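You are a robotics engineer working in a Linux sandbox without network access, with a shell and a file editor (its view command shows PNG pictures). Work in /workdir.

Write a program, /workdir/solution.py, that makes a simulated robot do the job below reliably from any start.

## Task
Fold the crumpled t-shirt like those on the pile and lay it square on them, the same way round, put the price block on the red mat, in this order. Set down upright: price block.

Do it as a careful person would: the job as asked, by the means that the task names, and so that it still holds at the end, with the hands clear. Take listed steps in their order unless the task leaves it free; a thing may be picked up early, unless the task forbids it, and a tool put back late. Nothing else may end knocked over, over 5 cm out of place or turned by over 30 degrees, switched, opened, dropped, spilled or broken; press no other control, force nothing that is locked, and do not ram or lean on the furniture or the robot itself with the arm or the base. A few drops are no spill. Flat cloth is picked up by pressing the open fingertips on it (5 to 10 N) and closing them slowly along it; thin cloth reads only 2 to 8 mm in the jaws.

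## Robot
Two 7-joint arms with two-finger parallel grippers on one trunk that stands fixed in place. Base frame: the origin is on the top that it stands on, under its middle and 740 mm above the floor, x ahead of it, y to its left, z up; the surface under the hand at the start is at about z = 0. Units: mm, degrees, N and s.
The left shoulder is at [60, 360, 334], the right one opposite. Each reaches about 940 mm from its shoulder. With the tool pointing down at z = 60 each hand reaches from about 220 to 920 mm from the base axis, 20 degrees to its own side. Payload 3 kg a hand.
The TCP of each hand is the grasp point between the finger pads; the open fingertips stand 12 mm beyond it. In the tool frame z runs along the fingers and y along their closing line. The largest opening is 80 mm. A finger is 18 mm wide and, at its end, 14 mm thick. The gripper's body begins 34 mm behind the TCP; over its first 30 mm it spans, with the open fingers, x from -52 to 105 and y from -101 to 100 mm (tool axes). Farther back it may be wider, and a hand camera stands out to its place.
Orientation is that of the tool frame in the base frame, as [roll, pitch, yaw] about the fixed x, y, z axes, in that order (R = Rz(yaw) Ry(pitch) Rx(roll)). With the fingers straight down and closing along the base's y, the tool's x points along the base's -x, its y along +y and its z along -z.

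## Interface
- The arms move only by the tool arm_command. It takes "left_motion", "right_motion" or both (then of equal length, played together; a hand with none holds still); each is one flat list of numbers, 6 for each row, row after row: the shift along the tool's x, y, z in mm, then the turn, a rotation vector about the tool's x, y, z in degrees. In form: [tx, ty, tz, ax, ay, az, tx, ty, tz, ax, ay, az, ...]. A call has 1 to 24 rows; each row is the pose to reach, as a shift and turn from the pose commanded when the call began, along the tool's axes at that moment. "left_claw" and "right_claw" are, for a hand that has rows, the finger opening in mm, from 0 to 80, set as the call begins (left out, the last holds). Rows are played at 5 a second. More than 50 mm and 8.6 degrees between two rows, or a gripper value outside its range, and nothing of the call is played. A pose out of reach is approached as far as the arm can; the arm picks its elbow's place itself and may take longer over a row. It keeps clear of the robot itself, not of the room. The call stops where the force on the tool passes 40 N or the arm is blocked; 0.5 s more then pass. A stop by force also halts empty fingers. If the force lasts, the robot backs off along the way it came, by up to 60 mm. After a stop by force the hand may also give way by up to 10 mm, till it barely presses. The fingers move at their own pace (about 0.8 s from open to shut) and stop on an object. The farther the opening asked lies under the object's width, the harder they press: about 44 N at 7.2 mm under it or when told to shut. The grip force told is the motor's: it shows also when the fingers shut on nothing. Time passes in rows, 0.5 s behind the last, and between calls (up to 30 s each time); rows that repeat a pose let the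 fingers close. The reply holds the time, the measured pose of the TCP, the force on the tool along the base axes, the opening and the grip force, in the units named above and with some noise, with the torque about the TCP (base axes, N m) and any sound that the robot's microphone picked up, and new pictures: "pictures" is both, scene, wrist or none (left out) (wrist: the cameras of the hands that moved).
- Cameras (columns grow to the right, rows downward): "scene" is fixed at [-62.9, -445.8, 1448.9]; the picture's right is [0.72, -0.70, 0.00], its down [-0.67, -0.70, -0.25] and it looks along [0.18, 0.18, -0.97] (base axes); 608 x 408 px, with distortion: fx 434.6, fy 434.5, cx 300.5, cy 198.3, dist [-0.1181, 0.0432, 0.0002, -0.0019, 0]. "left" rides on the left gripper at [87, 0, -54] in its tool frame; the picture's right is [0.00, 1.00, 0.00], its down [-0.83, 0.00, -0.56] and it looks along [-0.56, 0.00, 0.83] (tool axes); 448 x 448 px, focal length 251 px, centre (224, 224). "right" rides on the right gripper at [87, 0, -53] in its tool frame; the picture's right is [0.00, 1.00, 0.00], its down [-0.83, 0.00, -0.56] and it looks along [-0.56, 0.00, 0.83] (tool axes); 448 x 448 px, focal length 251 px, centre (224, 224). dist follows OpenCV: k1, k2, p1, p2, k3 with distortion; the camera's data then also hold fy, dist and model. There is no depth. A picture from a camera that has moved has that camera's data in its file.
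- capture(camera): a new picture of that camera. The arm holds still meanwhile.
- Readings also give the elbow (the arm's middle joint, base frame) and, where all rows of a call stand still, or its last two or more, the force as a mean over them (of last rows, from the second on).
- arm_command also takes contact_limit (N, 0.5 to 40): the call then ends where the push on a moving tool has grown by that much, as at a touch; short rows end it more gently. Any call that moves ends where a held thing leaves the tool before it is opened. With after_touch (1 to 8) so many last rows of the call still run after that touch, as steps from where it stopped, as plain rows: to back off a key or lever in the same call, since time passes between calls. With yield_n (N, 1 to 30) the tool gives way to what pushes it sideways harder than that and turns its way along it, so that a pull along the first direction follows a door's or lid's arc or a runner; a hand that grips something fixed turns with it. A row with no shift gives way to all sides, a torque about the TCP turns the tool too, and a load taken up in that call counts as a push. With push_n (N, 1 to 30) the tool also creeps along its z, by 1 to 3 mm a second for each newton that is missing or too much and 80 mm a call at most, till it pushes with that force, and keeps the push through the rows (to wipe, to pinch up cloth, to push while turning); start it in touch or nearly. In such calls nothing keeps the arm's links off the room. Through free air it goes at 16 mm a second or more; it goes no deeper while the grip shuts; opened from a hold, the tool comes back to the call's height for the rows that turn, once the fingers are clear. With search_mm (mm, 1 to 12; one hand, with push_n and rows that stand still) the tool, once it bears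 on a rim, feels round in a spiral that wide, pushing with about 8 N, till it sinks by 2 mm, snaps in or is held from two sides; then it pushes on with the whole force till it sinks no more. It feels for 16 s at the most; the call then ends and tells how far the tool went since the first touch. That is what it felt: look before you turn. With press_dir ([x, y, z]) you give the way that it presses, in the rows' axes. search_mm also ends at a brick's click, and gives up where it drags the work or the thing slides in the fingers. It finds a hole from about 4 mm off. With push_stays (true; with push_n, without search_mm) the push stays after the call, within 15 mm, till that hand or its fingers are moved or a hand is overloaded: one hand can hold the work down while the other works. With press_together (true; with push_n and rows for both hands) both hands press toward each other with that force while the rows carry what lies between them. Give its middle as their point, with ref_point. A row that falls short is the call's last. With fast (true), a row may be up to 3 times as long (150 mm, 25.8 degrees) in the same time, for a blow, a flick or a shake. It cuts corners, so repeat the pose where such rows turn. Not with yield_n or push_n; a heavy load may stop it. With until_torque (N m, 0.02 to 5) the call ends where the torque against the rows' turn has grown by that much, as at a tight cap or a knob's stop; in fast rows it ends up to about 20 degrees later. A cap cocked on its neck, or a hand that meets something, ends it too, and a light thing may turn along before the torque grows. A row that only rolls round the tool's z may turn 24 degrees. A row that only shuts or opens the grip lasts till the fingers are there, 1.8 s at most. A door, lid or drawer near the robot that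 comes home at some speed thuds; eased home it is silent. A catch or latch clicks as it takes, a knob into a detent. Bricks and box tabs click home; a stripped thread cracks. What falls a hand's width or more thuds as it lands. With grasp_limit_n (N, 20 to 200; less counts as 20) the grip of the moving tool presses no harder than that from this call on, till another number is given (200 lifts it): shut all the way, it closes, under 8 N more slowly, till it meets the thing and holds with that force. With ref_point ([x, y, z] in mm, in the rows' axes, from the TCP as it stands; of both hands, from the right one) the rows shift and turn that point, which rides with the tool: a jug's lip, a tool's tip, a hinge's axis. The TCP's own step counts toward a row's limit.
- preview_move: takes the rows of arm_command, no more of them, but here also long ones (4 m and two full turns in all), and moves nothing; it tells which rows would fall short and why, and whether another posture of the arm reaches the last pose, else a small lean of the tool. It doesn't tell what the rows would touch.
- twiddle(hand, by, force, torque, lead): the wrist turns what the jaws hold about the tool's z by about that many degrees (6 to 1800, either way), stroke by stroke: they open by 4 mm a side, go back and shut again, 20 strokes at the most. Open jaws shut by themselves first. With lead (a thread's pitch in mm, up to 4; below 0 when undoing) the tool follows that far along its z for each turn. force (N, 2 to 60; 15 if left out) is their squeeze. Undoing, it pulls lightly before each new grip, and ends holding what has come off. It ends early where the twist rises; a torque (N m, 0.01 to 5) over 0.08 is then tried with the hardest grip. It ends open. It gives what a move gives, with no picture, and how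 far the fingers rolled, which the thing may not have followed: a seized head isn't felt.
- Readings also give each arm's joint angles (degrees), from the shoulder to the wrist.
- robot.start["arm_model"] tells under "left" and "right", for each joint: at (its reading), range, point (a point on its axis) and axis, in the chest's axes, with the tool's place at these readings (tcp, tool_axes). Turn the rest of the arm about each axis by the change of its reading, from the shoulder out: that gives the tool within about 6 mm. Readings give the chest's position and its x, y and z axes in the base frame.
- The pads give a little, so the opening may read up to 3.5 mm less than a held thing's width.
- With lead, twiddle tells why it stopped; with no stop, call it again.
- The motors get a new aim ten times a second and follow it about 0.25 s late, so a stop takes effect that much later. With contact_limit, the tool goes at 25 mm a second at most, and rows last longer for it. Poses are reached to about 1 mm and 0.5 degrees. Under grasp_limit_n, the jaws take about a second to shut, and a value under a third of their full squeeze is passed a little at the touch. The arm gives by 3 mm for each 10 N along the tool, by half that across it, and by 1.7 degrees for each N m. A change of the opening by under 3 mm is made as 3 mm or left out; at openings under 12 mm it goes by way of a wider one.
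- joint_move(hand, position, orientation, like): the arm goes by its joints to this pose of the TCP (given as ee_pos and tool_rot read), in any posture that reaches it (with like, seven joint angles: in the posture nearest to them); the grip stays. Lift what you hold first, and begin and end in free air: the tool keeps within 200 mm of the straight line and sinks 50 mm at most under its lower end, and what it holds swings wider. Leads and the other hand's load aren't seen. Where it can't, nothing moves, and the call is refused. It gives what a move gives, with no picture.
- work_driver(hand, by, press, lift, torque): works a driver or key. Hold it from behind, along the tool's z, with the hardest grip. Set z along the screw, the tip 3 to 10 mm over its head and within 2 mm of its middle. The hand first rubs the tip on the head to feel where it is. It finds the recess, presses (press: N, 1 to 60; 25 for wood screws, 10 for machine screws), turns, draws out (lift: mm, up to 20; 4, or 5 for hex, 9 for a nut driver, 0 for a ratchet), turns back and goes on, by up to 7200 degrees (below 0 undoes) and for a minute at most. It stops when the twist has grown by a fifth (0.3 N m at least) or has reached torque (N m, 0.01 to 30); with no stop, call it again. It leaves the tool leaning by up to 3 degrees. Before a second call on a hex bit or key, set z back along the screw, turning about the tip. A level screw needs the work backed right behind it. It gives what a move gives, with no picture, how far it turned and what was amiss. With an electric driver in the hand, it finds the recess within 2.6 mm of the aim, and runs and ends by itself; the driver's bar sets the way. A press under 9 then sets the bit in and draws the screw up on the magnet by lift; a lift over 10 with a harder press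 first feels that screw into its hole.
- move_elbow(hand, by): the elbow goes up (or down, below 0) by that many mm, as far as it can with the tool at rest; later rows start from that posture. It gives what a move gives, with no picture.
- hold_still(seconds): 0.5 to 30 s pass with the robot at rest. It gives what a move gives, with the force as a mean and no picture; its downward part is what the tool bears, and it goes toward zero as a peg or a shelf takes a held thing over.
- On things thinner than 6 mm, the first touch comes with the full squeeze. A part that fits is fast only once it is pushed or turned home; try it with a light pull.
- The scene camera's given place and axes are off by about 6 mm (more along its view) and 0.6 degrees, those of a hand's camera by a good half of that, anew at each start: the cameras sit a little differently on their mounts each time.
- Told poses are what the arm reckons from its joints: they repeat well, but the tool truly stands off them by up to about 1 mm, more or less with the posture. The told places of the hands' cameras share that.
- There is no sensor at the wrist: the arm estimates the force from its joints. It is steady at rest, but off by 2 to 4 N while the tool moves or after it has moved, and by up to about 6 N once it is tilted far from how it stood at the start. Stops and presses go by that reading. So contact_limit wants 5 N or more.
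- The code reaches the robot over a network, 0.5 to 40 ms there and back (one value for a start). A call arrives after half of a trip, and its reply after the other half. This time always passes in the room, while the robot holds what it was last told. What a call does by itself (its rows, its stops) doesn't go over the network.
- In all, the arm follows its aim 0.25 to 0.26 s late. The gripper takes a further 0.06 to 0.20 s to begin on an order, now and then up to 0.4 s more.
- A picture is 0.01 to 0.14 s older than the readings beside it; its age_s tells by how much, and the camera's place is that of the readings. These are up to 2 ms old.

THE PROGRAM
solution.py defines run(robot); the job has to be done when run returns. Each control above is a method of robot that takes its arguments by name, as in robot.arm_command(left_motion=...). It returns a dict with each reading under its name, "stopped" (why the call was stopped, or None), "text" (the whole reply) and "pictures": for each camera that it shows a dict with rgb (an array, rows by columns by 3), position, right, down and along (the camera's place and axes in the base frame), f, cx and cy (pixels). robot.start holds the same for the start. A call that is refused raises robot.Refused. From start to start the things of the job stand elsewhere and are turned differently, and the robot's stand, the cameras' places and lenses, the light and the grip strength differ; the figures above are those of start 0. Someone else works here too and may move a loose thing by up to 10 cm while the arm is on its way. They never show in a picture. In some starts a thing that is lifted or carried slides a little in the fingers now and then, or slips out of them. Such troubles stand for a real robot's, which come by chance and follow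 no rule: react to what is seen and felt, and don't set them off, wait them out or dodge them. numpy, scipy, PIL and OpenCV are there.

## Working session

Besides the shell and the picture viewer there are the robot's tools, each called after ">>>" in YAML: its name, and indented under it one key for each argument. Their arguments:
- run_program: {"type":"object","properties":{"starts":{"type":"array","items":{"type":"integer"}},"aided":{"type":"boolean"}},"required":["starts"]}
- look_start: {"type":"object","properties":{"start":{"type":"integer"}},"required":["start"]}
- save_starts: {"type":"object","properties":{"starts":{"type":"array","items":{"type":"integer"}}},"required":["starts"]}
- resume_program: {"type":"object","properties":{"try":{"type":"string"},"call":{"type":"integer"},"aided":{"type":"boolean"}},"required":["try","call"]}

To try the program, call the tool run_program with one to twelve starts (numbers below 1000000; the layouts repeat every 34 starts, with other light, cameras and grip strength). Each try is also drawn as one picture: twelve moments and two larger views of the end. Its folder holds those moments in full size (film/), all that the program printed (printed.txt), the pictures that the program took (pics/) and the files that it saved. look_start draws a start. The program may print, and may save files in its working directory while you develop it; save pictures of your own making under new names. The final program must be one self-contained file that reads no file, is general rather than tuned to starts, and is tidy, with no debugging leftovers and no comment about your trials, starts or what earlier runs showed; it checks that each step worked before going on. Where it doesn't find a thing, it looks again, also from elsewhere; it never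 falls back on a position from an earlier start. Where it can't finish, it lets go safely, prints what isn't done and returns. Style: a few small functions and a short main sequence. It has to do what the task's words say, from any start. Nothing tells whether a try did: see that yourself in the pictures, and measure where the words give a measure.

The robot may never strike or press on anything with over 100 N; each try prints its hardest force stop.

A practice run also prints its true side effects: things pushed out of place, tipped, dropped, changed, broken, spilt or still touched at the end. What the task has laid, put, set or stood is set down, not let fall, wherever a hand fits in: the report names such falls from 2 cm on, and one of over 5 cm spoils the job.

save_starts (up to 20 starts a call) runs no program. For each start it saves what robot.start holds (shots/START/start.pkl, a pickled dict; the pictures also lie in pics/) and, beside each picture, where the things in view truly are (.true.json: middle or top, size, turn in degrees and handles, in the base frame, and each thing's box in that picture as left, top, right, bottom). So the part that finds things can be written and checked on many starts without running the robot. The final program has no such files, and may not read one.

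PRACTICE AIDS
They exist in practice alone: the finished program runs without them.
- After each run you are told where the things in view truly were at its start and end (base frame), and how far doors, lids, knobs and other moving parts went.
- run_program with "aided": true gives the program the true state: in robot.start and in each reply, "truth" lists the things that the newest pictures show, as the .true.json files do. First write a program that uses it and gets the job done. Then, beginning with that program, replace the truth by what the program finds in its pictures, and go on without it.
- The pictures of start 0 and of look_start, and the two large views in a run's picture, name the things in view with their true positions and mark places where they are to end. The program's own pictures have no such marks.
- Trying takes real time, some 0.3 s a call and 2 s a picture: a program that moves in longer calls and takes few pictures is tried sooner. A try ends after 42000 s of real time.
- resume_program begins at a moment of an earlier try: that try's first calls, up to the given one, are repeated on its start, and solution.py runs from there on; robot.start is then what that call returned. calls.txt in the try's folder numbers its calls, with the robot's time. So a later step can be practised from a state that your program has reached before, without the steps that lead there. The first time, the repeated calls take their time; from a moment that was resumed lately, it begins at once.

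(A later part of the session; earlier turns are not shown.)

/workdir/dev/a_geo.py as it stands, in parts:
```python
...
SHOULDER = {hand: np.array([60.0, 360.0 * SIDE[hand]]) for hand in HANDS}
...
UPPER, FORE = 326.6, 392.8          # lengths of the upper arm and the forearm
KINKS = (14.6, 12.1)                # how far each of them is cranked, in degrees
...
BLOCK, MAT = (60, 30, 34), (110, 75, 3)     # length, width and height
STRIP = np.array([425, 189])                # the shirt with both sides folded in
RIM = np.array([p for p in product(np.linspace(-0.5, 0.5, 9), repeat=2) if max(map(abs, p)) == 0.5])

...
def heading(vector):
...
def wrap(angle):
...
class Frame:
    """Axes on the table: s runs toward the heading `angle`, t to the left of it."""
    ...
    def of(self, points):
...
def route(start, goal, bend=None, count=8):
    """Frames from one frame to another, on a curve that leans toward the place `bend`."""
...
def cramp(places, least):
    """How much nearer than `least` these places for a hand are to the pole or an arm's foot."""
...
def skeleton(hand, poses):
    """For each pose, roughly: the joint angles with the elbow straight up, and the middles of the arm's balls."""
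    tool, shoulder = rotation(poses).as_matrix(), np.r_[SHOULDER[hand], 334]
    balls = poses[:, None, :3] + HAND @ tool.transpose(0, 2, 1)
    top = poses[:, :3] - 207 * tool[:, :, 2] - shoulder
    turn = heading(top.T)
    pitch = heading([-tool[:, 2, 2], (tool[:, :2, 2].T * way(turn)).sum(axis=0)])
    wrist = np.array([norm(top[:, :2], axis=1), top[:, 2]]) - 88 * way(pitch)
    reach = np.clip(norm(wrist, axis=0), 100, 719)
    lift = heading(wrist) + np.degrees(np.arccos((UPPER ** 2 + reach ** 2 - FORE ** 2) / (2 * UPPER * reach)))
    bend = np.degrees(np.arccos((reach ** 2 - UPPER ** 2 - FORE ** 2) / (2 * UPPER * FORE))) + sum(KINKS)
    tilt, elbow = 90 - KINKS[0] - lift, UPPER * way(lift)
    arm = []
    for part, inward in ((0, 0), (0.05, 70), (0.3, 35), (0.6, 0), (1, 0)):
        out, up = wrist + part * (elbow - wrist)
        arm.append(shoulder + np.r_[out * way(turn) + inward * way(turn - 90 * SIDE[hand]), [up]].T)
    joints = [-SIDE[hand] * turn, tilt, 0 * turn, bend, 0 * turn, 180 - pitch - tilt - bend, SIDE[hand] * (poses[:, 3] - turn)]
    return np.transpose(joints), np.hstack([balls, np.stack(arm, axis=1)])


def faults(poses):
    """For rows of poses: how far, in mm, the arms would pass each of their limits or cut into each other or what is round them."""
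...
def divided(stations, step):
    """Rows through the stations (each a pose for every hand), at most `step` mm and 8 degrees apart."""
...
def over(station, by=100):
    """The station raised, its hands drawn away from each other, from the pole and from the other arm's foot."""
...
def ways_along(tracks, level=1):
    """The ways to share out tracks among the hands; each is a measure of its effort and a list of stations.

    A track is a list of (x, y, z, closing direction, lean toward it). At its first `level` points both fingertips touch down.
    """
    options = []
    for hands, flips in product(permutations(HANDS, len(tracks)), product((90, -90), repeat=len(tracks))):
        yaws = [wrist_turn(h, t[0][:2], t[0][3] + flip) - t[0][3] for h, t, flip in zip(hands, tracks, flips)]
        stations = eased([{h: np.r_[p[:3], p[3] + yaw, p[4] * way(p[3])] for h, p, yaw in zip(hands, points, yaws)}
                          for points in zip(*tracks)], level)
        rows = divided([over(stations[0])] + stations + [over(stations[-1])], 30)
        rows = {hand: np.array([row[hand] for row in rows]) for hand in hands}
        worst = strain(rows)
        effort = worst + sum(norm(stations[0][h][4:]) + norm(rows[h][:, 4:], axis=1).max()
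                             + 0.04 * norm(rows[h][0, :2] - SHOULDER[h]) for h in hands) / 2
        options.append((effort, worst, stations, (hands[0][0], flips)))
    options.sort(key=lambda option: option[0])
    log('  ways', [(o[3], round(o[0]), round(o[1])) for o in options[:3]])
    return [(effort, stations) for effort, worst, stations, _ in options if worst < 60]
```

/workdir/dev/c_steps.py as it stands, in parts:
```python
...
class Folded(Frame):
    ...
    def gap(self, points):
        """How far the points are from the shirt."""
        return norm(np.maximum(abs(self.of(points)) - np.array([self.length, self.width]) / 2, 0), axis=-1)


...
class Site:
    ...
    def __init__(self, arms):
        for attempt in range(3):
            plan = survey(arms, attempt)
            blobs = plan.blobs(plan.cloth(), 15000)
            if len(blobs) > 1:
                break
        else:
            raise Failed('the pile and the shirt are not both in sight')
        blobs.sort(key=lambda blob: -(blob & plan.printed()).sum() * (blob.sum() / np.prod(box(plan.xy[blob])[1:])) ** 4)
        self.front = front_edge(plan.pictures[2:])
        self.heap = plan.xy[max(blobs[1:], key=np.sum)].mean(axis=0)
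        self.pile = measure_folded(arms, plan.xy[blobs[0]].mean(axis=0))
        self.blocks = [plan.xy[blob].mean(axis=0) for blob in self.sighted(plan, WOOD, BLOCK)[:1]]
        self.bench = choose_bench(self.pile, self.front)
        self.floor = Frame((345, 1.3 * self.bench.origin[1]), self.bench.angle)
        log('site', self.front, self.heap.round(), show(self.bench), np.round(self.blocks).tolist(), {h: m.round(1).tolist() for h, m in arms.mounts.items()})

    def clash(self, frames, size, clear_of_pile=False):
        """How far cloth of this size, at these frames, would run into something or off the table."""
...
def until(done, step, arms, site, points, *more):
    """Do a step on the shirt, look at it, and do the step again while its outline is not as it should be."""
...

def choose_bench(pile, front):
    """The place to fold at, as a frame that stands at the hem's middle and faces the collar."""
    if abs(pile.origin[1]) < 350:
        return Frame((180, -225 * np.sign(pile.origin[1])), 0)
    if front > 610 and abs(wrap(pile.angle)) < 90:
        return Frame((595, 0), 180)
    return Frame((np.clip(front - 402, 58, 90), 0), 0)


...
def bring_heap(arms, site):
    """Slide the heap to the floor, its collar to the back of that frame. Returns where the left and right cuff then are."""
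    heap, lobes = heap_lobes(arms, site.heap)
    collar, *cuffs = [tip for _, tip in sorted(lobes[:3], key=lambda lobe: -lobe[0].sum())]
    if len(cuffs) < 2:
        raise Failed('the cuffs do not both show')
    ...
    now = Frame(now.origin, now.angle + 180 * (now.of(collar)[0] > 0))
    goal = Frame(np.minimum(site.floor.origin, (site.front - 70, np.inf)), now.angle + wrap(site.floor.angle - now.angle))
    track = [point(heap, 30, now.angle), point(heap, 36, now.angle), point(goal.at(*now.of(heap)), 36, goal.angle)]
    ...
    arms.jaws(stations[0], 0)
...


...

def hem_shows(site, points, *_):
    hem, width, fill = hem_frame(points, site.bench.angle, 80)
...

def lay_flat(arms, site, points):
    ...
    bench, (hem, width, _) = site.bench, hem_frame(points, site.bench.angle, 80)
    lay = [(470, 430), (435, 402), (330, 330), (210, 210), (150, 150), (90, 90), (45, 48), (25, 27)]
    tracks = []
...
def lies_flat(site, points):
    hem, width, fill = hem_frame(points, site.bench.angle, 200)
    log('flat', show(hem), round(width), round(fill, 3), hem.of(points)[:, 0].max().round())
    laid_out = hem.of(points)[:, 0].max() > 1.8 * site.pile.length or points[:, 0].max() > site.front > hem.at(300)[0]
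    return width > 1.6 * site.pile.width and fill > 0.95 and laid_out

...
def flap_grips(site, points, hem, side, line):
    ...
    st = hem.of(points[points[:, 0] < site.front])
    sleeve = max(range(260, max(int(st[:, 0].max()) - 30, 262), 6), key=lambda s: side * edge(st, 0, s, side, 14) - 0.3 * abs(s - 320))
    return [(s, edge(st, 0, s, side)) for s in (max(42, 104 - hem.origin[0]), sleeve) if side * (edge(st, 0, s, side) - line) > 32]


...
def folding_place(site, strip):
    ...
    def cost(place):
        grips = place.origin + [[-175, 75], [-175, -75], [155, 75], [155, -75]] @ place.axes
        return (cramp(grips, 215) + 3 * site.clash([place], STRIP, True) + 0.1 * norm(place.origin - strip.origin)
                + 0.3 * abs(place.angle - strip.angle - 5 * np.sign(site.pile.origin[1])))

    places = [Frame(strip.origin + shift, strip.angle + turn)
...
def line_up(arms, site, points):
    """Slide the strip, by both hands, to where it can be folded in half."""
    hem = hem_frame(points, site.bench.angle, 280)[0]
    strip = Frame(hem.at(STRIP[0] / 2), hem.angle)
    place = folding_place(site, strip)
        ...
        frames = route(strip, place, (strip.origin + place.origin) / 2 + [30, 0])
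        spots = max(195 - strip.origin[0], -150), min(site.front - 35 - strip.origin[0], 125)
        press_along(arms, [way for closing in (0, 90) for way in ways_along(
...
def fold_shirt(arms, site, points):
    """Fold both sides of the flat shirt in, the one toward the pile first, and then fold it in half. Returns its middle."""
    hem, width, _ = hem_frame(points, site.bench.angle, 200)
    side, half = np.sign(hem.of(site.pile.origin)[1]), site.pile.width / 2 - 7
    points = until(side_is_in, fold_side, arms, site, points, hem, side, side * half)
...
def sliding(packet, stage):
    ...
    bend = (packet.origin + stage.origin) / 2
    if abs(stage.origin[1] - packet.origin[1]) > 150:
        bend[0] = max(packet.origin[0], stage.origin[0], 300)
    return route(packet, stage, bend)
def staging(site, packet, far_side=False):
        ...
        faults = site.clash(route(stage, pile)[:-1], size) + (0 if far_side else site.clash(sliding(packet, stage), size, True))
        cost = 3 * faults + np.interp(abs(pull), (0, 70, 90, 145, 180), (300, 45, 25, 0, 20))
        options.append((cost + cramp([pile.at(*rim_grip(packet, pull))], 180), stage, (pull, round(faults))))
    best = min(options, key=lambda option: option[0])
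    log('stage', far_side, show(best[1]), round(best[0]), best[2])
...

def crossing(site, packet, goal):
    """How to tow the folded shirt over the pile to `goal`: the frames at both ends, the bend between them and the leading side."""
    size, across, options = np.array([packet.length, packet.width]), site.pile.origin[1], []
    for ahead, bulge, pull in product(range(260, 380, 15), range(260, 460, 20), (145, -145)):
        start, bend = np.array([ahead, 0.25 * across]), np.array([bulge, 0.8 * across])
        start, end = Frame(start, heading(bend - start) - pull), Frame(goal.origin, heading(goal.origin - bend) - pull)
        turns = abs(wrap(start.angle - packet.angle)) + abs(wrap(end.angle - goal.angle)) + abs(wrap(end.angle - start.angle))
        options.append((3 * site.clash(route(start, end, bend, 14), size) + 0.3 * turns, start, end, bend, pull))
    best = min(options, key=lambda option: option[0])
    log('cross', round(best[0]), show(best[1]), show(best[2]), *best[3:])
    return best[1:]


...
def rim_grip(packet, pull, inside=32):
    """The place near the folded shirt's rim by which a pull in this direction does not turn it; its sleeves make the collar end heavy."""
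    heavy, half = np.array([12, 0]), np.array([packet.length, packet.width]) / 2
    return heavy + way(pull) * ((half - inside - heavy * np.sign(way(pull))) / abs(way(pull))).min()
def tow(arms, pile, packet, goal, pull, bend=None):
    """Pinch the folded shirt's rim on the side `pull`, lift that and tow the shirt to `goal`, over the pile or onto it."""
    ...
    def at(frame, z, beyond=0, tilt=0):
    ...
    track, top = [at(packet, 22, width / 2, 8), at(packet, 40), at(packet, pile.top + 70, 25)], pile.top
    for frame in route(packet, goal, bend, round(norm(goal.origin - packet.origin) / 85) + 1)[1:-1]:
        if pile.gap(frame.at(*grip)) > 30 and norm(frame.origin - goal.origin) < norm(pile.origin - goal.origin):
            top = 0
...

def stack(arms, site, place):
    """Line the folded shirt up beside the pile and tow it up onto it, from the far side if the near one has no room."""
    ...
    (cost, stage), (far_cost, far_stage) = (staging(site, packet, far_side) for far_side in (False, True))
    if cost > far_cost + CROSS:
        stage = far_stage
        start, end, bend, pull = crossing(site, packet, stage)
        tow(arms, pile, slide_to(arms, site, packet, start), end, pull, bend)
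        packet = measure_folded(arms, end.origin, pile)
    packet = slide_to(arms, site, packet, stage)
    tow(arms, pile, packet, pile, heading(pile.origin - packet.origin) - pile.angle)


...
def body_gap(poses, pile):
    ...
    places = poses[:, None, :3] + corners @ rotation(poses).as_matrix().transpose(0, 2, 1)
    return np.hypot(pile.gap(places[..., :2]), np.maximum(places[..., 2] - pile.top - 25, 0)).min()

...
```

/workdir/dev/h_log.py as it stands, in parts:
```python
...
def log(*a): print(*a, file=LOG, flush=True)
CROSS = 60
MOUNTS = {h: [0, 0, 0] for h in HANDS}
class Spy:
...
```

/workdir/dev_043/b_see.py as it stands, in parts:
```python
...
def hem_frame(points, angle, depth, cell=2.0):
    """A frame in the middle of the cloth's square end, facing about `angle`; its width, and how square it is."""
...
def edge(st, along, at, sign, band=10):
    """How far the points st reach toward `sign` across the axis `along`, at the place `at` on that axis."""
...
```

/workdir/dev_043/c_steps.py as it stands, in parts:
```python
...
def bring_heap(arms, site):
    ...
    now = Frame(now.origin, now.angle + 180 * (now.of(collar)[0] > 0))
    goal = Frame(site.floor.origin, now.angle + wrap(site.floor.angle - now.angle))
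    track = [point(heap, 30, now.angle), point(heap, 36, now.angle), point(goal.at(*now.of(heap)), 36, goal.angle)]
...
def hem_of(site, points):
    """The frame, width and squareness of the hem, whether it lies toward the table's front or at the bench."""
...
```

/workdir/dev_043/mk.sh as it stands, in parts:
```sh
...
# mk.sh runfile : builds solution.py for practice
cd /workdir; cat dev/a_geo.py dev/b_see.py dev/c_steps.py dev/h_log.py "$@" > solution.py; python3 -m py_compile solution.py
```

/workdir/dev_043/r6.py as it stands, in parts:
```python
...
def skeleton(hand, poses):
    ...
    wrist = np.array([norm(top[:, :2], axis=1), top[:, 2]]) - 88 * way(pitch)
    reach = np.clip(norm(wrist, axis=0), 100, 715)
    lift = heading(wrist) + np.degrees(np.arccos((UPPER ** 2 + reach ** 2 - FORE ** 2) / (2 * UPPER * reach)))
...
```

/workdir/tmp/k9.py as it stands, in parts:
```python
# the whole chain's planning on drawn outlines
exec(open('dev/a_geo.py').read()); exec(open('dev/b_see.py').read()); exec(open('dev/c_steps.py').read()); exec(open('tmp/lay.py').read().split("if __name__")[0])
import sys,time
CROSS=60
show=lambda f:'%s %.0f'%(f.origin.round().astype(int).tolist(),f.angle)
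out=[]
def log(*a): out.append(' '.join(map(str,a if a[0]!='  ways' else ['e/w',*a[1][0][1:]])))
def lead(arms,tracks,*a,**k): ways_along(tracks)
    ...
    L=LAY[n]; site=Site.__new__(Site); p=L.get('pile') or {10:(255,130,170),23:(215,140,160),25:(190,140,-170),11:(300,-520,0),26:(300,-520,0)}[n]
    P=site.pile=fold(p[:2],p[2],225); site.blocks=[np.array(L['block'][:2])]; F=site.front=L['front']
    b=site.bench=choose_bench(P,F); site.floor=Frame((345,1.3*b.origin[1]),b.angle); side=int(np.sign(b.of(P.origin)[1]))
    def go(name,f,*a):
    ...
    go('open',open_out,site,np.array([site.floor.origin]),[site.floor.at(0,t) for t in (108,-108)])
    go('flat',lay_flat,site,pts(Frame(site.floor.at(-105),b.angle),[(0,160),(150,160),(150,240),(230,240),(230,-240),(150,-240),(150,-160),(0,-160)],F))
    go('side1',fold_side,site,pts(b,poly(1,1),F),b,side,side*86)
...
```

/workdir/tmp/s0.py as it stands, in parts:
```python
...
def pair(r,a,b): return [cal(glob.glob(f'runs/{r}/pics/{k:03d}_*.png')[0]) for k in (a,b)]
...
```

View /workdir/tmp/v.jpg

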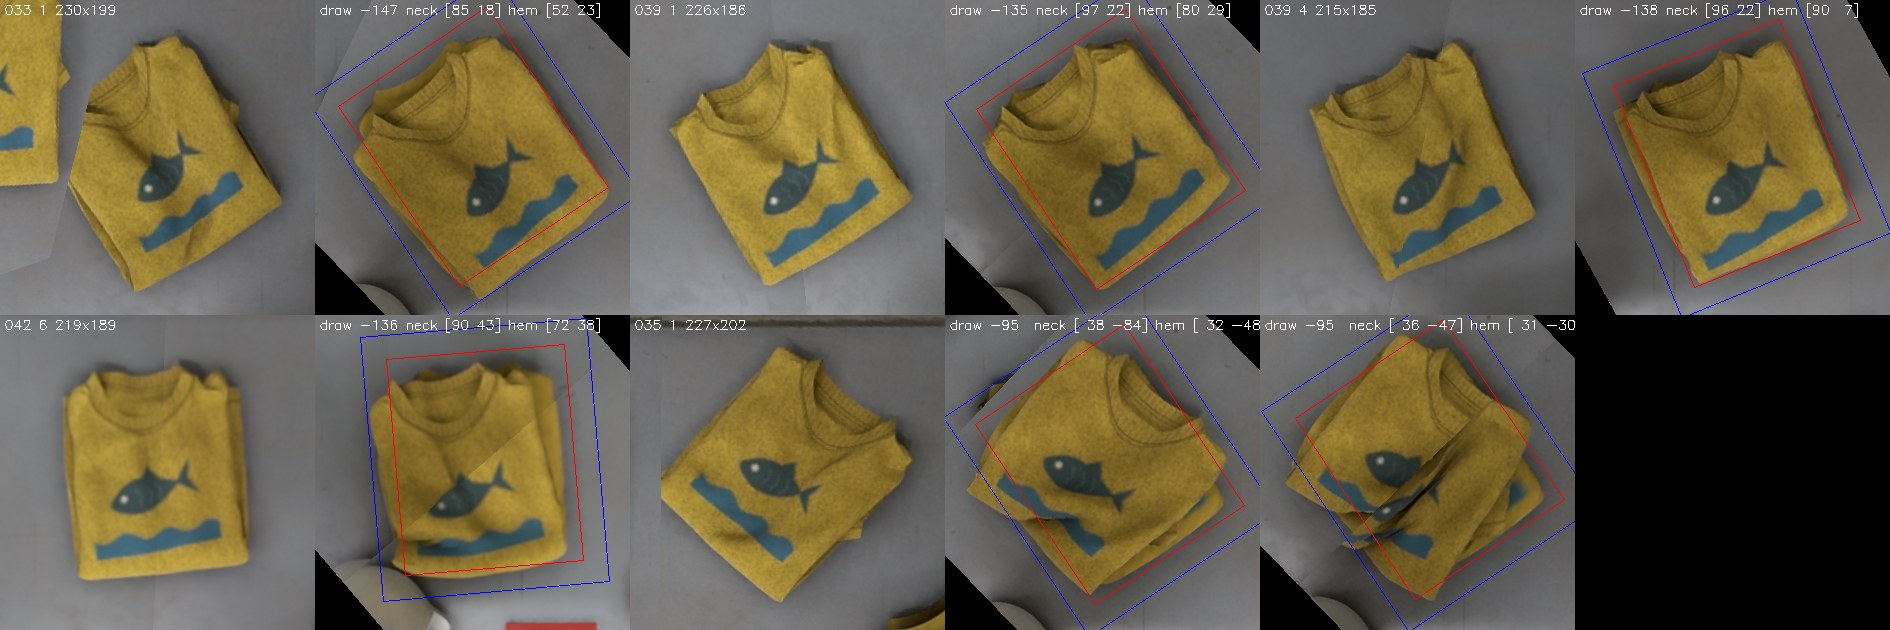

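```bash
cd /workdir; cp -r dev dev_045; python3 - <<'E'
import re
p='dev/c_steps.py'; s=open(p).read()
def rep(a,b):
    global s
    assert s.count(a)==1,(s.count(a),a); s=s.replace(a,b)
rep('''    if abs(pile.origin[1]) < 350:
        return Frame((180, -225 * np.sign(pile.origin[1])), 0)
    if front > 610 and abs(wrap(pile.angle)) < 90:
        return Frame((595, 0), 180)
    return Frame((np.clip(front - 402, 58, 90), 0), 0)
''','''    if abs(pile.origin[1]) < 350:
        return Frame((590, pile.origin[1] - 345 * np.sign(pile.origin[1])), 180)
    if 450 < front < 610:
        return Frame((np.clip(front - 402, 58, 90), 0), 0)
    return Frame((np.clip(front + 85, 500, 595), 0), 180)
''')
rep("self.floor = Frame((345, 1.3 * self.bench.origin[1]), self.bench.angle)","self.floor = Frame((min(345, self.front - 125), self.bench.origin[1]), self.bench.angle)")
rep("Frame(np.minimum(site.floor.origin, (site.front - 70, np.inf)), now.angle","Frame(site.floor.origin, now.angle")
rep('''def hem_shows(''','''def hem_of(site, points, depth):
    """A frame in the middle of the hem of the shirt on the bench, even where that hangs over the table's edge; the width and squareness."""
    hem, width, fill = hem_frame(points, site.bench.angle, depth)
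    hidden = max(LENGTH - hem.of(points)[:, 0].max(), 0) * (hem.origin[0] > site.front - 10)
    return Frame(hem.at(-hidden), hem.angle), width, fill


def hem_shows(''')
rep('''    laid_out = hem.of(points)[:, 0].max() > 1.8 * site.pile.length or points[:, 0].max() > site.front > hem.at(300)[0]
''','''    laid_out = hem.of(points)[:, 0].max() > (310 if points[:, 0].max() > site.front else 0.93 * LENGTH)
''')
rep('''    sleeve = max(range(260, max(int(st[:, 0].max()) - 30, 262), 6), key=lambda s: side * edge(st, 0, s, side, 14) - 0.3 * abs(s - 320))
    return [(s, edge(st, 0, s, side)) for s in (max(42, 104 - hem.origin[0]), sleeve) if side * (edge(st, 0, s, side) - line) > 32]
''','''    sleeve = max(range(260, max(int(st[:, 0].max()) - 30, 262), 6), key=lambda s: side * edge(st, 0, s, side, 14) - 0.6 * abs(s - 325))
    bottom = max(42, 104 - hem.origin[0], hem.at(0, line + 75 * side)[0] + 30 - site.front)
    return [(s, edge(st, 0, s, side)) for s in (bottom, sleeve) if side * (edge(st, 0, s, side) - line) > 32]
''')
rep("    hem = hem_frame(points, site.bench.angle, 280)[0]\n","    hem = hem_of(site, points, 220)[0]\n")
rep("spots = max(195 - strip.origin[0], -150), min(site.front - 35 - strip.origin[0], 125)","spots = np.percentile([s for s in range(-150, 130, 5) if 190 < strip.at(s)[0] < site.front - 30], [0, 100])")
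rep('''    hem, width, _ = hem_frame(points, site.bench.angle, 200)
    side, half''','''    hem, width, _ = hem_of(site, points, 170)
    side, half''')
rep('''    hem, width, _ = hem_frame(points, site.bench.angle, 200)
    points = until(side_is_in, fold_side, arms, site, points, hem, -side''','''    hem, width, _ = hem_of(site, points, 170)
    points = until(side_is_in, fold_side, arms, site, points, hem, -side''')
rep('''    hem, width, fill = hem_frame(points, site.bench.angle, 200)
    log('flat\'''','''    hem, width, fill = hem_frame(points, site.bench.angle, 170)
    log('flat\'''')
rep("    if abs(stage.origin[1] - packet.origin[1]) > 150:\n","    if abs(stage.origin[1] - packet.origin[1]) > 150 and abs(packet.origin[1]) < 450:\n")
rep('''        cost = 3 * faults + np.interp(abs(pull), (0, 70, 90, 145, 180), (300, 45, 25, 0, 20))
        options.append((cost + cramp([pile.at(*rim_grip(packet, pull))], 180), stage, (pull, round(faults))))
''','''        cost = 3 * faults + np.interp(abs(pull), (0, 70, 90, 150, 180), (300, 45, 25, 0, 20))
        options.append((cost + cramp([pile.at(*rim_grip(packet, pull))], 190), stage, (pull, round(faults))))
''')
rep('''def crossing(site, packet, goal):
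    """How to tow the folded shirt over the pile to `goal`: the frames at both ends, the bend between them and the leading side."""
    size, across, options = np.array([packet.length, packet.width]), site.pile.origin[1], []
    for ahead, bulge, pull in product(range(260, 380, 15), range(260, 460, 20), (145, -145)):
        start, bend = np.array([ahead, 0.25 * across]), np.array([bulge, 0.8 * across])
        start, end = Frame(start, heading(bend - start) - pull), Frame(goal.origin, heading(goal.origin - bend) - pull)
        turns = abs(wrap(start.angle - packet.angle)) + abs(wrap(end.angle - goal.angle)) + abs(wrap(end.angle - start.angle))
''','''def crossing(site, packet):
    """How to tow the folded shirt over the pile to its far side: the frames at both ends, the bend between them and the leading side."""
    pile, size, options = site.pile, np.array([packet.length, packet.width]), []
    for ahead, bulge, back, pull in product(range(260, 380, 15), range(220, 460, 20), (40, 80, 120), (150, -150)):
        start, bend = np.array([ahead, 0.25 * pile.origin[1]]), np.array([bulge, 0.8 * pile.origin[1]])
        end = pile.origin + [-back, 320 * np.sign(pile.origin[1])]
        start, end = Frame(start, heading(bend - start) - pull), Frame(end, heading(end - bend) - pull)
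        turns = abs(wrap(start.angle - packet.angle)) + 2 * abs(wrap(end.angle - pile.angle)) + abs(wrap(end.angle - start.angle))
''')
rep('''    heavy, half = np.array([12, 0]), np''','''    heavy, half = np.array([np.interp(abs(wrap(pull)), (110, 140), (12, 25)), 0]), np''')
rep('''    for frame in route(packet, goal, bend, round(norm(goal.origin - packet.origin) / 85) + 1)[1:-1]:
''','''    _, *frames, goal = route(packet, goal, bend, round(norm(goal.origin - packet.origin) / 85) + 1)
    for frame in frames:
''')
rep('''crossing(site, packet, stage)
''','''crossing(site, packet)
''')
rep('''    tow(arms, pile, packet, pile, heading(pile.origin - packet.origin) - pile.angle)
''','''    pull = wrap(heading(pile.origin - packet.origin) - pile.angle)
    tow(arms, pile, packet, landing(site, pull), pull)
''')
rep('''def stack(arms''','''def landing(site, pull):
    """Where to aim on the pile: a little off an arm's foot that is near, and against the drift of a pull by a corner."""
    pile, size = site.pile, np.array([site.pile.length, site.pile.width]) + 24
    shifts = [np.array(shift) for shift in product(range(-6, 7, 2), repeat=2)]
    shift = min(shifts, key=lambda shift: site.clash([Frame(pile.at(*shift), pile.angle)], size) + 0.5 * norm(shift))
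    drift = np.interp(abs(pull), (110, 140), (0, 1)) * np.array([4, 5 * np.sign(pull)])
    log('landing', shift, drift.round())
    return Frame(pile.at(*shift + drift), pile.angle)


def stack(arms''')
open(p,'w').write(s)
p='dev/a_geo.py'; s=open(p).read()
rep('''STRIP = np.array([425, 189])                # the shirt with both sides folded in
''','''LENGTH = 437                                # the flat shirt's, with its collar
STRIP = np.array([425, 189])                # the shirt with both sides folded in
''')
open(p,'w').write(s)
E
sed -i 's/P=site.pile=fold(p\[:2\],p\[2\],225)/P=site.pile=fold(p[:2],p[2],225)/; s/site.floor=Frame((345,1.3\*b.origin\[1\]),b.angle)/site.floor=Frame((min(345,F-125),b.origin[1]),b.angle)/' tmp/k9.py
python3 tmp/k9.py ofslht 9 12 25 27 20 2>&1 | cut -c1-330;  python3 tmp/k9.py t 2 7 17 24 28 31 6 5 21 32 2>&1 | cut -c1-400
```

```text
9 open e/w 64 22
9 flat e/w 80 25
9 side1  grip 103.0 -139 -86 |  grip 326 -173 -86 | e/w 39 2
9 side2  grip 103.0 137 86 |  grip 326 173 86 | e/w 129 74
9 line place [378, -255] 180 212 [378, -255] 258 22 | e/w 92 39 | e/w 100 41
9 half strip [423, -47] 258 188 0.992 436.0 419 38 78 | strip [423, -47] 258 188 0.992 436.0 419 38 -78 | e/w 150 83
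9 tow stage False [201, -209] 158 88 ((-72.5), 15) | stage True [278, 381] 158 25 ((102.5), 2) | cross 266 [260, 22] 167 [187, 410] 275 [420. 72.] -150 | e/w 8 0 | e/w 8 0 | draw -150 [-79. -60.] 55 | e/w 69 29 | e/w 109 58 | e/w 101 43 | landing [0 0] [0. 0.] | draw 102 [-2. 61.] 51 | e/w 22 0
12 open e/w 65 17
12 flat e/w 84 39
12 side1  grip 99.0 -139 -86 |  grip 326 -173 -86 | e/w 36 2
12 side2  grip 99.0 137 86 |  grip 326 173 86 | e/w 62 17
12 line place [378, -194] 180 179 [318, -219] 132 22 | e/w 96 44 | e/w 33 2
12 half strip [461, -377] 132 188 0.989 436.0 417 38 78 | strip [461, -377] 132 188 0.989 436.0 419 38 -78 | e/w 83 21
12 tow stage False [174, -128] 173 20 ((-102.5), 0) | stage True [174, -128] 173 20 ((-102.5), 0) | e/w 14 0 | e/w 14 0 | landing [0 0] [ 0. -0.] | draw -102 [ -2. -61.] 51 | e/w 21 6
25 open e/w 67 18
25 flat e/w 87 39
25 side1  grip 100.0 -139 -86 |  grip 326 -173 -86 | e/w 36 2
25 side2  grip 100.0 137 86 |  grip 326 173 86 | e/w 117 74
25 line place [378, -205] 180 187 [318, -205] 138 20 | e/w 95 43 | e/w 33 1
25 half strip [476, -347] 138 188 0.994 436.0 419 38 78 | strip [476, -347] 138 188 0.994 436.0 419 38 -78 | e/w 84 20
25 tow stage False [203, -152] -170 42 ((-97.5), 7) | stage True [203, -152] -170 22 ((-97.5), 0) | e/w 14 0 | e/w 14 0 | landing [0 0] [ 0. -0.] | draw -98 [ 4. -61.] 50 | e/w 25 7
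27 open e/w 69 19
27 flat e/w 44 10
27 side1  grip 115.0 -139 -86 |  grip 326 -173 -86 | e/w 44 7
27 side2  grip 115.0 137 86 |  grip 326 173 86 | e/w 43 7
27 line place [292, 0] 180 316 [292, 0] 258 22 | e/w 120 45 | e/w 43 4
27 half strip [337, 208] 258 188 0.99 436.0 418 38 78 | strip [337, 208] 258 188 0.99 436.0 419 38 -78 | e/w 92 19
27 tow stage False [-160, 853] -169 73 ((132.5), 22) | stage True [-160, 853] -169 7 ((132.5), 0) | cross 200 [320, 160] 243 [47, 960] 269 [300. 512.] -150 | e/w 11 0 | e/w 11 0 | draw -150 [-79. -60.] 55 | e/w 41 8 | e/w 59 33 | e/w 43 12 | landing [0 0] [3. 4.] | draw 132 [-34. 61.] 61 | e/w 33 6
20 open e/w 82 23
20 flat e/w 43 10
20 side1  grip 157.0 -139 -86 |  grip 326 -173 -86 | e/w 56 10
20 side2  grip 157.0 137 86 |  grip 326 173 86 | e/w 57 11
20 line place [288, 0] 180 449 [274, 0] 264 25 | e/w 158 77 | e/w 54 5
20 half strip [296, 211] 264 188 0.988 436.0 417 38 78 | strip [296, 211] 264 188 0.988 436.0 419 38 -78 | e/w 93 23
20 tow stage False [-199, 856] 172 124 ((137.5), 22) | stage True [-246, 769] 172 50 ((152.5), 2) | cross 280 [260, 141] 236 [3, 883] 273 [280. 450.4] -150 | e/w 10 0 | e/w 11 0 | draw -150 [-79. -60.] 55 | e/w 53 11 | e/w 163 123 | e/w 121 72 | landing [ 4 -6] [4. 5.] | draw 152 [-79. 54.] 54 | e/w 63 21
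2 tow stage False [114, 858] 167 124 ((92.5), 22) | stage True [-115, 883] 167 51 ((132.5), 0) | cross 71 [365, 143] 252 [21, 892] 273 [300. 457.6] -150 | e/w 10 0 | e/w 10 2 | draw -150 [-79. -60.] 55 | e/w 40 8 | e/w 11 0 | e/w 11 0 | landing [ 0 -2] [3. 4.] | draw 132 [-34. 61.] 61 | e/w 75 29
7 tow stage False [148, 868] 162 109 ((107.5), 22) | stage True [-104, 821] 162 2 ((152.5), 0) | cross 69 [365, 142] 255 [65, 888] 266 [280. 454.4] -150 | e/w 10 0 | e/w 10 2 | draw -150 [-79. -60.] 55 | e/w 42 9 | e/w 10 0 | e/w 10 0 | landing [0 0] [4. 5.] | draw 152 [-79. 54.] 54 | e/w 42 9
17 tow stage False [-3, 899] 148 168 ((152.5), 55) | stage True [-3, 899] 148 2 ((152.5), 0) | cross 78 [365, 148] 255 [57, 913] 267 [280. 474.4] -150 | e/w 10 0 | e/w 10 0 | draw -150 [-79. -60.] 55 | e/w 41 8 | e/w 11 0 | e/w 11 0 | landing [0 0] [4. 5.] | draw 152 [-79. 54.] 54 | e/w 41 8
24 tow stage False [94, 846] 178 116 ((102.5), 22) | stage True [-155, 764] 178 1 ((147.5), 0) | cross 55 [365, 139] 259 [108, 875] 259 [260. 444.] -150 | e/w 10 0 | e/w 10 0 | draw -150 [-79. -60.] 55 | e/w 44 9 | e/w 42 26 | e/w 42 12 | landing [ 6 -6] [4. 5.] | draw 148 [-71. 61.] 66 | e/w 41 9
28 tow stage False [178, 871] 156 98 ((112.5), 22) | stage True [-33, 872] 156 1 ((147.5), 0) | cross 65 [365, 141] 259 [130, 885] 257 [260. 452.] -150 | e/w 10 0 | e/w 10 0 | draw -150 [-79. -60.] 55 | e/w 43 9 | e/w 11 0 | e/w 10 0 | landing [0 0] [4. 5.] | draw 148 [-71. 61.] 66 | e/w 44 9
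31 tow stage False [65, 886] -167 129 ((77.5), 22) | stage True [-136, 829] -167 25 ((117.5), 0) | cross 55 [350, 148] 249 [28, 910] 272 [300. 472.] -150 | e/w 12 1 | e/w 10 2 | draw -150 [-79. -60.] 55 | e/w 40 8 | e/w 22 7 | e/w 25 6 | landing [0 0] [1. 1.] | draw 118 [-17. 61.] 54 | e/w 56 16
6 tow stage False [540, -269] 5 1 ((-147.5), 0) | stage True [540, -269] 5 1 ((-147.5), 0) | e/w 11 0 | e/w 11 0 | landing [ 6 -6] [ 4. -5.] | draw -148 [-71. -61.] 66 | e/w 32 7
5 tow stage False [307, 349] -157 34 ((-82.5), 0) | stage True [-110, 785] -157 11 ((122.5), 0) | e/w 25 11 | e/w 15 3 | landing [0 0] [ 0. -0.] | draw -82 [ 20. -61.] 50 | e/w 52 9
21 tow stage False [331, 327] -174 54 ((-67.5), 0) | stage True [-83, 833] -174 7 ((132.5), 0) | e/w 17 7 | e/w 10 1 | landing [0 0] [ 0. -0.] | draw -68 [ 37. -61.] 53 | e/w 46 8
32 tow stage False [283, 329] -158 24 ((-92.5), 0) | stage True [-106, 775] -158 9 ((127.5), 0) | e/w 24 12 | e/w 11 3 | landing [0 0] [ 0. -0.] | draw -92 [ 9. -61.] 50 | e/w 53 10
```

```bash
cd /workdir; python3 - <<'E'
p='dev/c_steps.py'; s=open(p).read()
def rep(a,b):
    global s
    assert s.count(a)==1,(s.count(a),a); s=s.replace(a,b)
rep('''        """How far the points are from the shirt."""
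        return norm(np.maximum(abs(self.of(points)) - np.array([self.length, self.width]) / 2, 0), axis=-1)
''','''        """How far the points are from the shirt; below zero within it."""
        beyond = abs(self.of(points)) - np.array([self.length, self.width]) / 2
        return norm(np.maximum(beyond, 0), axis=-1) + np.minimum(beyond.max(axis=-1), 0)
''')
rep("np.hypot(pile.gap(places[..., :2]), np","np.hypot(np.maximum(pile.gap(places[..., :2]), 0), np")
rep('''        return (cramp(grips, 215) + 3 * site.clash([place], STRIP, True) + 0.1 * norm(place.origin - strip.origin)
                + 0.3 * abs(place.angle - strip.angle - 5 * np.sign(site.pile.origin[1])))
''','''        stretch = max(min(norm(pair[::order] - list(SHOULDER.values()), axis=1).max() for order in (1, -1)) for pair in (grips[:2], grips[2:]))
        return (cramp(grips, 215) + 3 * site.clash([place], STRIP, True) + max(stretch - 800, 0) + 0.3 * abs(place.angle - strip.angle)
                + 0.1 * norm(place.origin - strip.origin) + 0.02 * norm(place.at(200) - site.pile.origin))
''')
rep('''    """How to tow the folded shirt over the pile to its far side: the frames at both ends, the bend between them and the leading side."""
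''','''    """How to tow the folded shirt over the pile to its far side: how ill that goes, the frames at both ends, the bend and the leading side."""
''')
rep('''    for ahead, bulge, back, pull in product(range(260, 380, 15), range(220, 460, 20), (40, 80, 120), (150, -150)):
        start, bend = np.array([ahead, 0.25 * pile.origin[1]]), np.array([bulge, 0.8 * pile.origin[1]])
        end = pile.origin + [-back, 320 * np.sign(pile.origin[1])]
''','''    for ahead, before, bulge, back, pull in product(range(270, 380, 15), (350, 420), range(220, 420, 20), (40, 80, 120), (150, -150)):
        start, bend, end = np.c_[[ahead, bulge, pile.origin[0] - back], pile.origin[1] + np.sign(pile.origin[1]) * np.array([-before, -90, 320])]
''')
rep('''        options.append((3 * site.clash(route(start, end, bend, 14), size) + 0.3 * turns, start, end, bend, pull))
''','''        faults = site.clash(route(start, end, bend, 14), size) + site.clash([start, end], size, True)
        options.append((3 * faults + 0.2 * turns, start, end, bend, pull))
''')
rep('''*best[3:])
    return best[1:]
''','''*best[3:])
    return best
''')
rep('''    if cost > far_cost + CROSS:
        stage = far_stage
        start, end, bend, pull = crossing(site, packet)
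''','''    cross_cost, start, end, bend, pull = crossing(site, packet)
    if cost > far_cost + cross_cost + 30:
        stage = far_stage
''')
open(p,'w').write(s)
p='dev/a_geo.py'; s=open(p).read()
rep("    log('  ways', [(o[3], round(o[0]), round(o[1])) for o in options[:3]])\n","    log('  ways', [(o[3], round(o[0]), round(o[1])) for o in options[:3]], why(options[0][2]))\n")
open(p,'w').write(s)
W='''
def why(stations):
    rows = divided([over(stations[0])] + stations + [over(stations[-1])], 30)
    best = None
    F = faults({h: np.array([r[h] for r in rows]) for h in rows[0]}); i = norm(F, axis=1).argmax()
    B = 'h- h+ cam h0 h1 h2 el f1 f2 f3 wr'.split()
    N = [h[0] + ':' + n for h in rows[0] for n in ['j%d' % k for k in range(1, 8)] + [a + '.' + b for a in 'table ahead behind pole Lfoot Rfoot'.split() for b in B]] + ['arms.' + b for b in B]
    return '' if norm(F[i]) < 25 else 'row %d/%d %s %s' % (i, len(rows), [(N[k], int(F[i, k])) for k in np.argsort(-F[i])[:3]], [np.round(p).astype(int).tolist() for p in rows[i].values()])
'''
open('dev/h_log.py','a').write(W); s=open('dev/h_log.py').read().replace('CROSS = 60\n',''); open('dev/h_log.py','w').write(s)
s=open('tmp/k9.py').read().replace("CROSS=60\n",W).replace("*a[1][0][1:]]","*a[1][0][1:],a[2]]").replace("[:420]","[:900]"); open('tmp/k9.py','w').write(s)
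E
python3 tmp/k9.py fslht 9 25 2>&1 | cut -c1-630;  python3 tmp/k9.py lht 27 20 7 6 2>&1 | cut -c1-700
```

```text
9 flat e/w 80 25 
9 side1  grip 103.0 -139 -86 |  grip 326 -173 -86 | e/w 39 2 
9 side2  grip 103.0 137 86 |  grip 326 173 86 | e/w 129 74 row 4/20 [('l:j4', 73), ('l:Rfoot.f1', 7), ('r:j3', 0)] [[487, -398, 30, 180, -16, 0], [264, -432, 37, 0, -9, -5]]
9 line place [378, -255] 180 218 [378, -255] 258 34 | e/w 92 39 row 1/23 [('arms.h+', 23), ('arms.f2', 22), ('arms.f1', 20)] [[484, -255, 70, 90, -3, 6], [266, -237, 70, -270, 3, 3]] | e/w 100 41 row 3/22 [('r:j4', 36), ('arms.f1', 12), ('l:j4', 10)] [[484, -255, 20, -180, -14, 0], [254, -255, 20, 0, -7, 0]]
9 half strip [423, -47] 258 188 0.992 436.0 419 38 78 | strip [423, -47] 258 188 0.992 436.0 419 38 -78 | e/w 150 83 row 4/32 [('l:j4', 73), ('l:Rfoot.f1', 27), ('arms.el', 21)] [[415, -460, 21, 168, -22, 8], [262, -428, 21, -12, -4, 4]]
9 tow stage False [201, -209] 158 88 ((-72.5), 15) | stage True [278, 381] 158 25 ((102.5), 2) | cross 402 [270, -260] 213 [187, 410] 267 [400.  0.] -150 | e/w 12 0 | e/w 12 0 | landing [0 0] [ 0. -0.] | draw -72 [ 31. -61.] 52 | e/w 38 7 
25 flat e/w 87 39 row 30/58 [('r:j2', 37), ('r:j7', 8), ('l:pole.f1', 4)] [[120, -349, 430, -90, -33, -19], [120, -61, 430, -90, -2, -12]]
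25 side1  grip 100.0 -139 -86 |  grip 326 -173 -86 | e/w 36 2 
25 side2  grip 100.0 137 86 |  grip 326 173 86 | e/w 117 74 row 0/20 [('l:j4', 73), ('l:Rfoot.f1', 8), ('r:j3', 0)] [[490, -360, 96, 180, -13, 1], [296, -429, 96, -180, 0, -3]]
25 line place [378, -205] 180 193 [318, -205] 138 23 | e/w 95 43 row 7/18 [('arms.f1', 38), ('arms.h+', 17), ('arms.f2', 6)] [[477, -233, 20, 75, 1, 2], [250, -173, 20, -105, -1, 0]] | e/w 33 1 
25 half strip [476, -347] 138 188 0.994 436.0 419 38 78 | strip [476, -347] 138 188 0.994 436.0 419 38 -78 | e/w 84 20 
25 tow stage False [203, -152] -170 42 ((-97.5), 7) | stage True [203, -152] -170 22 ((-97.5), 0) | cross 383 [285, -210] -50 [150, 460] -48 [240. 50.] 150 | e/w 14 0 | e/w 14 0 | landing [0 0] [ 0. -0.] | draw -98 [ 4. -61.] 50 | e/w 25 7 
27 line place [292, 0] 180 328 [292, 0] 102 33 | e/w 120 45 row 9/23 [('arms.h-', 39), ('arms.f1', 14), ('r:j6', 13)] [[390, -44, 20, -118, -10, -18], [218, 47, 20, 242, 10, 19]] | e/w 43 4 
27 half strip [337, -208] 102 188 0.989 436.0 418 38 78 | strip [337, -208] 102 188 0.989 436.0 419 38 -78 | e/w 93 20 
27 tow stage False [296, 385] -169 122 ((-67.5), 23) | stage True [-160, 853] -169 7 ((132.5), 0) | cross 226 [360, 290] 265 [7, 960] 270 [240. 550.] -150 | e/w 8 0 | e/w 19 4 | landing [0 0] [ 0. -0.] | draw -68 [ 37. -61.] 53 | e/w 50 8 
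20 line place [288, 0] 180 459 [274, 0] 96 35 | e/w 158 77 row 4/23 [('arms.h-', 66), ('arms.h0', 26), ('r:j6', 17)] [[338, 0, 20, -90, 0, -22], [194, 0, 20, 270, 0, 20]] | e/w 54 5 
20 half strip [296, -211] 96 188 0.994 436.0 419 38 78 | strip [296, -211] 96 188 0.994 436.0 419 38 -78 | e/w 93 23 
20 tow stage False [-124, 858] 172 284 ((127.5), 75) | stage True [-246, 769] 172 50 ((152.5), 2) | cross 206 [270, 213] 251 [3, 883] 268 [220. 473.] -150 | e/w 177 142 row 26/53 [('l:Lfoot.el', 87), ('l:j4', 74), ('l:Lfoot.h-', 53)] [[164, 435, 32, -47, -3, -2]] | e/w 147 117 row 32/46 [('r:Lfoot.f2', 81), ('r:j4', 73), ('r:pole.wr', 30)] [[67, 692, 32, 13, -14, -6]] | landing [ 4 -6] [2. 3.] | draw 128 [-27. 61.] 58 | e/w 78 30 row 22/27 [('l:j4', 30), ('l:j1', 0), ('l:j2', 0)] [[75, 469, 70, 30, -27, -38]]
7 line place [282, 0] 0 192 [282, 0] 78 32 | e/w 99 28 row 4/23 [('arms.h-', 26), ('l:j7', 8), ('r:table.cam', 1)] [[192, 0, 20, -270, 0, -16], [406, 0, 20, 90, 0, 19]] | e/w 38 3 
7 half strip [237, -208] 78 188 0.994 436.0 418 38 78 | strip [237, -208] 78 188 0.994 436.0 419 38 -78 | e/w 87 21 
7 tow stage False [-104, 821] 162 276 ((152.5), 91) | stage True [-104, 821] 162 2 ((152.5), 0) | cross 41 [360, 218] 265 [105, 888] 258 [240. 478.] -150 | e/w 11 2 | e/w 7 0 | draw -150 [-79. -60.] 55 | e/w 46 9 | e/w 11 0 | e/w 10 0 | landing [0 0] [4. 5.] | draw 152 [-79. 54.] 54 | e/w 42 9 
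6 line place [382, 0] 180 10 [382, 0] 180 10
6 half strip [595, 0] 180 188 0.989 436.0 417 38 78 | strip [595, 0] 180 188 0.989 436.0 419 38 -78 | e/w 62 25 
6 tow stage False [540, -269] 5 1 ((-147.5), 0) | stage True [540, -269] 5 1 ((-147.5), 0) | cross 108 [375, -73] 64 [208, -813] 35 [ 400. -403.] -150 | e/w 11 0 | e/w 11 0 | landing [ 6 -6] [ 4. -5.] | draw -148 [-71. -61.] 66 | e/w 32 7 
```

```bash
cd /workdir; python3 - <<'E'
p='dev/c_steps.py'; s=open(p).read()
def rep(a,b):
    global s
    assert s.count(a)==1,(s.count(a),a); s=s.replace(a,b)
rep('''def choose_bench(pile, front):
    """The place to fold at, as a frame that stands at the hem's middle and faces the collar."""
    if abs(pile.origin[1]) < 350:
        return Frame((590, pile.origin[1] - 345 * np.sign(pile.origin[1])), 180)
    if 450 < front < 610:
        return Frame((np.clip(front - 402, 58, 90), 0), 0)
    return Frame((np.clip(front + 85, 500, 595), 0), 180)
''','''def choose_places(pile, front):
    """The floor to open the shirt out on, and the bench to fold it at: a frame that stands at the hem's middle and faces the collar."""
    side = np.sign(pile.origin[1])
    if abs(pile.origin[1]) < 350:
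        return Frame((345, pile.origin[1] - 350 * side), 180), Frame((552, -135 * side), 180 + 18 * side)
    if 450 < front < 610:
        return Frame((345, 0), 0), Frame((np.clip(front - 402, 58, 90), 0), 0)
    return Frame((min(345, front - 125), 0), 180), Frame((np.clip(front - 85, 500, 595), 0), 180)
''')
rep('''        self.bench = choose_bench(self.pile, self.front)
        self.floor = Frame((min(345, self.front - 125), self.bench.origin[1]), self.bench.angle)
''','''        self.floor, self.bench = choose_places(self.pile, self.front)
''')
rep("lay = [(470, 430), (435, 402),","lay = [(460, 430), (435, 402),")
rep('''    for ahead, before, bulge, back, pull in product(range(270, 380, 15), (350, 420), range(220, 420, 20), (40, 80, 120), (150, -150)):
        start, bend, end = np.c_[[ahead, bulge, pile.origin[0] - back], pile.origin[1] + np.sign(pile.origin[1]) * np.array([-before, -90, 320])]
''','''    for *ahead, before, beyond, pull in product(range(270, 380, 15), range(220, 420, 20), (-60, 0, 60, 120), (350, 420), (270, 320), (150, -150)):
        start, bend, end = np.c_[ahead, pile.origin[1] + np.sign(pile.origin[1]) * np.array([-before, -90, beyond])]
''')
open(p,'w').write(s)
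p='dev/a_geo.py'; s=open(p).read()
rep('''    bend = np.degrees(np.arccos((reach ** 2 - UPPER ** 2 - FORE ** 2) / (2 * UPPER * FORE))) + sum(KINKS)
''','''    bend = np.degrees(np.arccos((reach ** 2 - UPPER ** 2 - FORE ** 2) / (2 * UPPER * FORE))) + sum(KINKS) + reach - norm(wrist, axis=0)
''')
rep("100, 719)","100, 715)")
open(p,'w').write(s)
s=open('tmp/k9.py').read()
rep("b=site.bench=choose_bench(P,F); site.floor=Frame((min(345,F-125),b.origin[1]),b.angle);","site.floor,site.bench=choose_places(P,F); b=site.bench;")
rep("Frame(site.floor.at(-105),b.angle)","Frame(site.floor.at(-105),site.floor.angle)")
open('tmp/k9.py','w').write(s)
E
python3 tmp/k9.py ofslht 9 12 2>&1 | cut -c1-630;  time python3 tmp/k9.py t 27 2 17 25 2>&1 | cut -c1-500
```

```text
9 open e/w 64 21 
9 flat e/w 75 22 
9 side1  grip 42 -139 -86 |  grip 326 -173 -86 | e/w 28 1 
9 side2  grip 114.75173609436649 137 86 |  grip 326 173 86 | e/w 129 64 row 3/21 [('l:j4', 48), ('r:j4', 36), ('arms.f1', 21)] [[491, -318, 21, -162, 13, 4], [301, -417, 21, 18, 3, 1]]
9 line place [351, -200] 198 186 [396, -200] 258 33 | e/w 52 8 | e/w 87 15 
9 half strip [440, 7] 258 188 0.991 436.0 418 38 78 | strip [440, 7] 258 188 0.991 436.0 419 38 -78 | e/w 81 19 
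9 tow stage False [201, -209] 158 156 ((-72.5), 38) | stage True [278, 381] 158 25 ((102.5), 2) | cross 404 [345, -260] -50 [0, 360] -20 [300.  0.] 150 | e/w 11 0 | e/w 12 0 | landing [0 0] [ 0. -0.] | draw -72 [ 31. -61.] 52 | e/w 38 7 
12 open e/w 66 17 
12 flat e/w 74 22 
12 side1  grip 42 -139 -86 |  grip 326 -173 -86 | e/w 28 1 
12 side2  grip 110.75173609436649 137 86 |  grip 326 173 86 | e/w 129 66 row 3/21 [('l:j4', 53), ('r:j4', 33), ('arms.f1', 20)] [[495, -317, 21, -162, 11, 4], [301, -417, 21, 18, -1, 0]]
12 line place [350, -200] 198 174 [320, -200] 138 26 | e/w 40 8 | e/w 29 1 
12 half strip [477, -343] 138 188 0.988 436.0 418 38 78 | strip [477, -343] 138 188 0.988 436.0 419 38 -78 | e/w 82 20 
12 tow stage False [174, -128] 173 40 ((-102.5), 7) | stage True [174, -128] 173 20 ((-102.5), 0) | cross 416 [375, -199] 256 [120, 421] 267 [300. 61.] -150 | e/w 17 1 | e/w 14 0 | landing [0 0] [ 0. -0.] | draw -102 [ -2. -61.] 51 | e/w 21 6 
27 tow stage False [296, 385] -169 114 ((-67.5), 20) | stage True [-160, 853] -169 7 ((132.5), 0) | cross 33 [330, 290] 263 [60, 910] 264 [220. 550.] -150 | e/w 8 0 | e/w 8 0 | draw -150 [-79. -60.] 55 | e/w 47 8 | e/w 53 30 row 17/22 [('l:behind.h+', 29), ('l:j1', 0), ('l:j3', 0)] [[-180, 904, 32, 101, -2, 11]] | e/w 38 11 | landing [0 0] [3. 4.] | draw 132 [-34. 61.] 61 | e/w 33 6 
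2 tow stage False [213, 831] 167 278 ((72.5), 70) | stage True [-115, 883] 167 51 ((132.5), 0) | cross 37 [345, 222] 258 [120, 892] 259 [260. 482.] -150 | e/w 11 3 | e/w 7 0 | draw -150 [-79. -60.] 55 | e/w 45 8 | e/w 11 0 | e/w 10 0 | landing [ 0 -2] [3. 4.] | draw 132 [-34. 61.] 61 | e/w 75 29 row 23/28 [('l:j4', 28), ('l:j1', 0), ('l:j2', 0)] [[96, 470, 70, 30, -29, -35]]
17 tow stage False [336, 261] 148 232 ((-32.5), 17) | stage True [-3, 899] 148 2 ((152.5), 0) | cross 47 [345, 243] 262 [60, 913] 264 [240. 503.] -150 | e/w 12 3 | e/w 7 0 | draw -150 [-79. -60.] 55 | e/w 46 8 | e/w 11 0 | e/w 11 0 | landing [0 0] [4. 5.] | draw 152 [-79. 54.] 54 | e/w 41 8 
25 tow stage False [203, -152] -170 24 ((-97.5), 1) | stage True [203, -152] -170 22 ((-97.5), 0) | cross 398 [360, -210] 240 [0, 410] 285 [360. 50.] -150 | e/w 14 0 | e/w 14 0 | landing [0 0] [ 0. -0.] | draw -98 [ 4. -61.] 50 | e/w 25 7 
real	0m26.012s
user	0m38.573s
sys	0m0.455s
```

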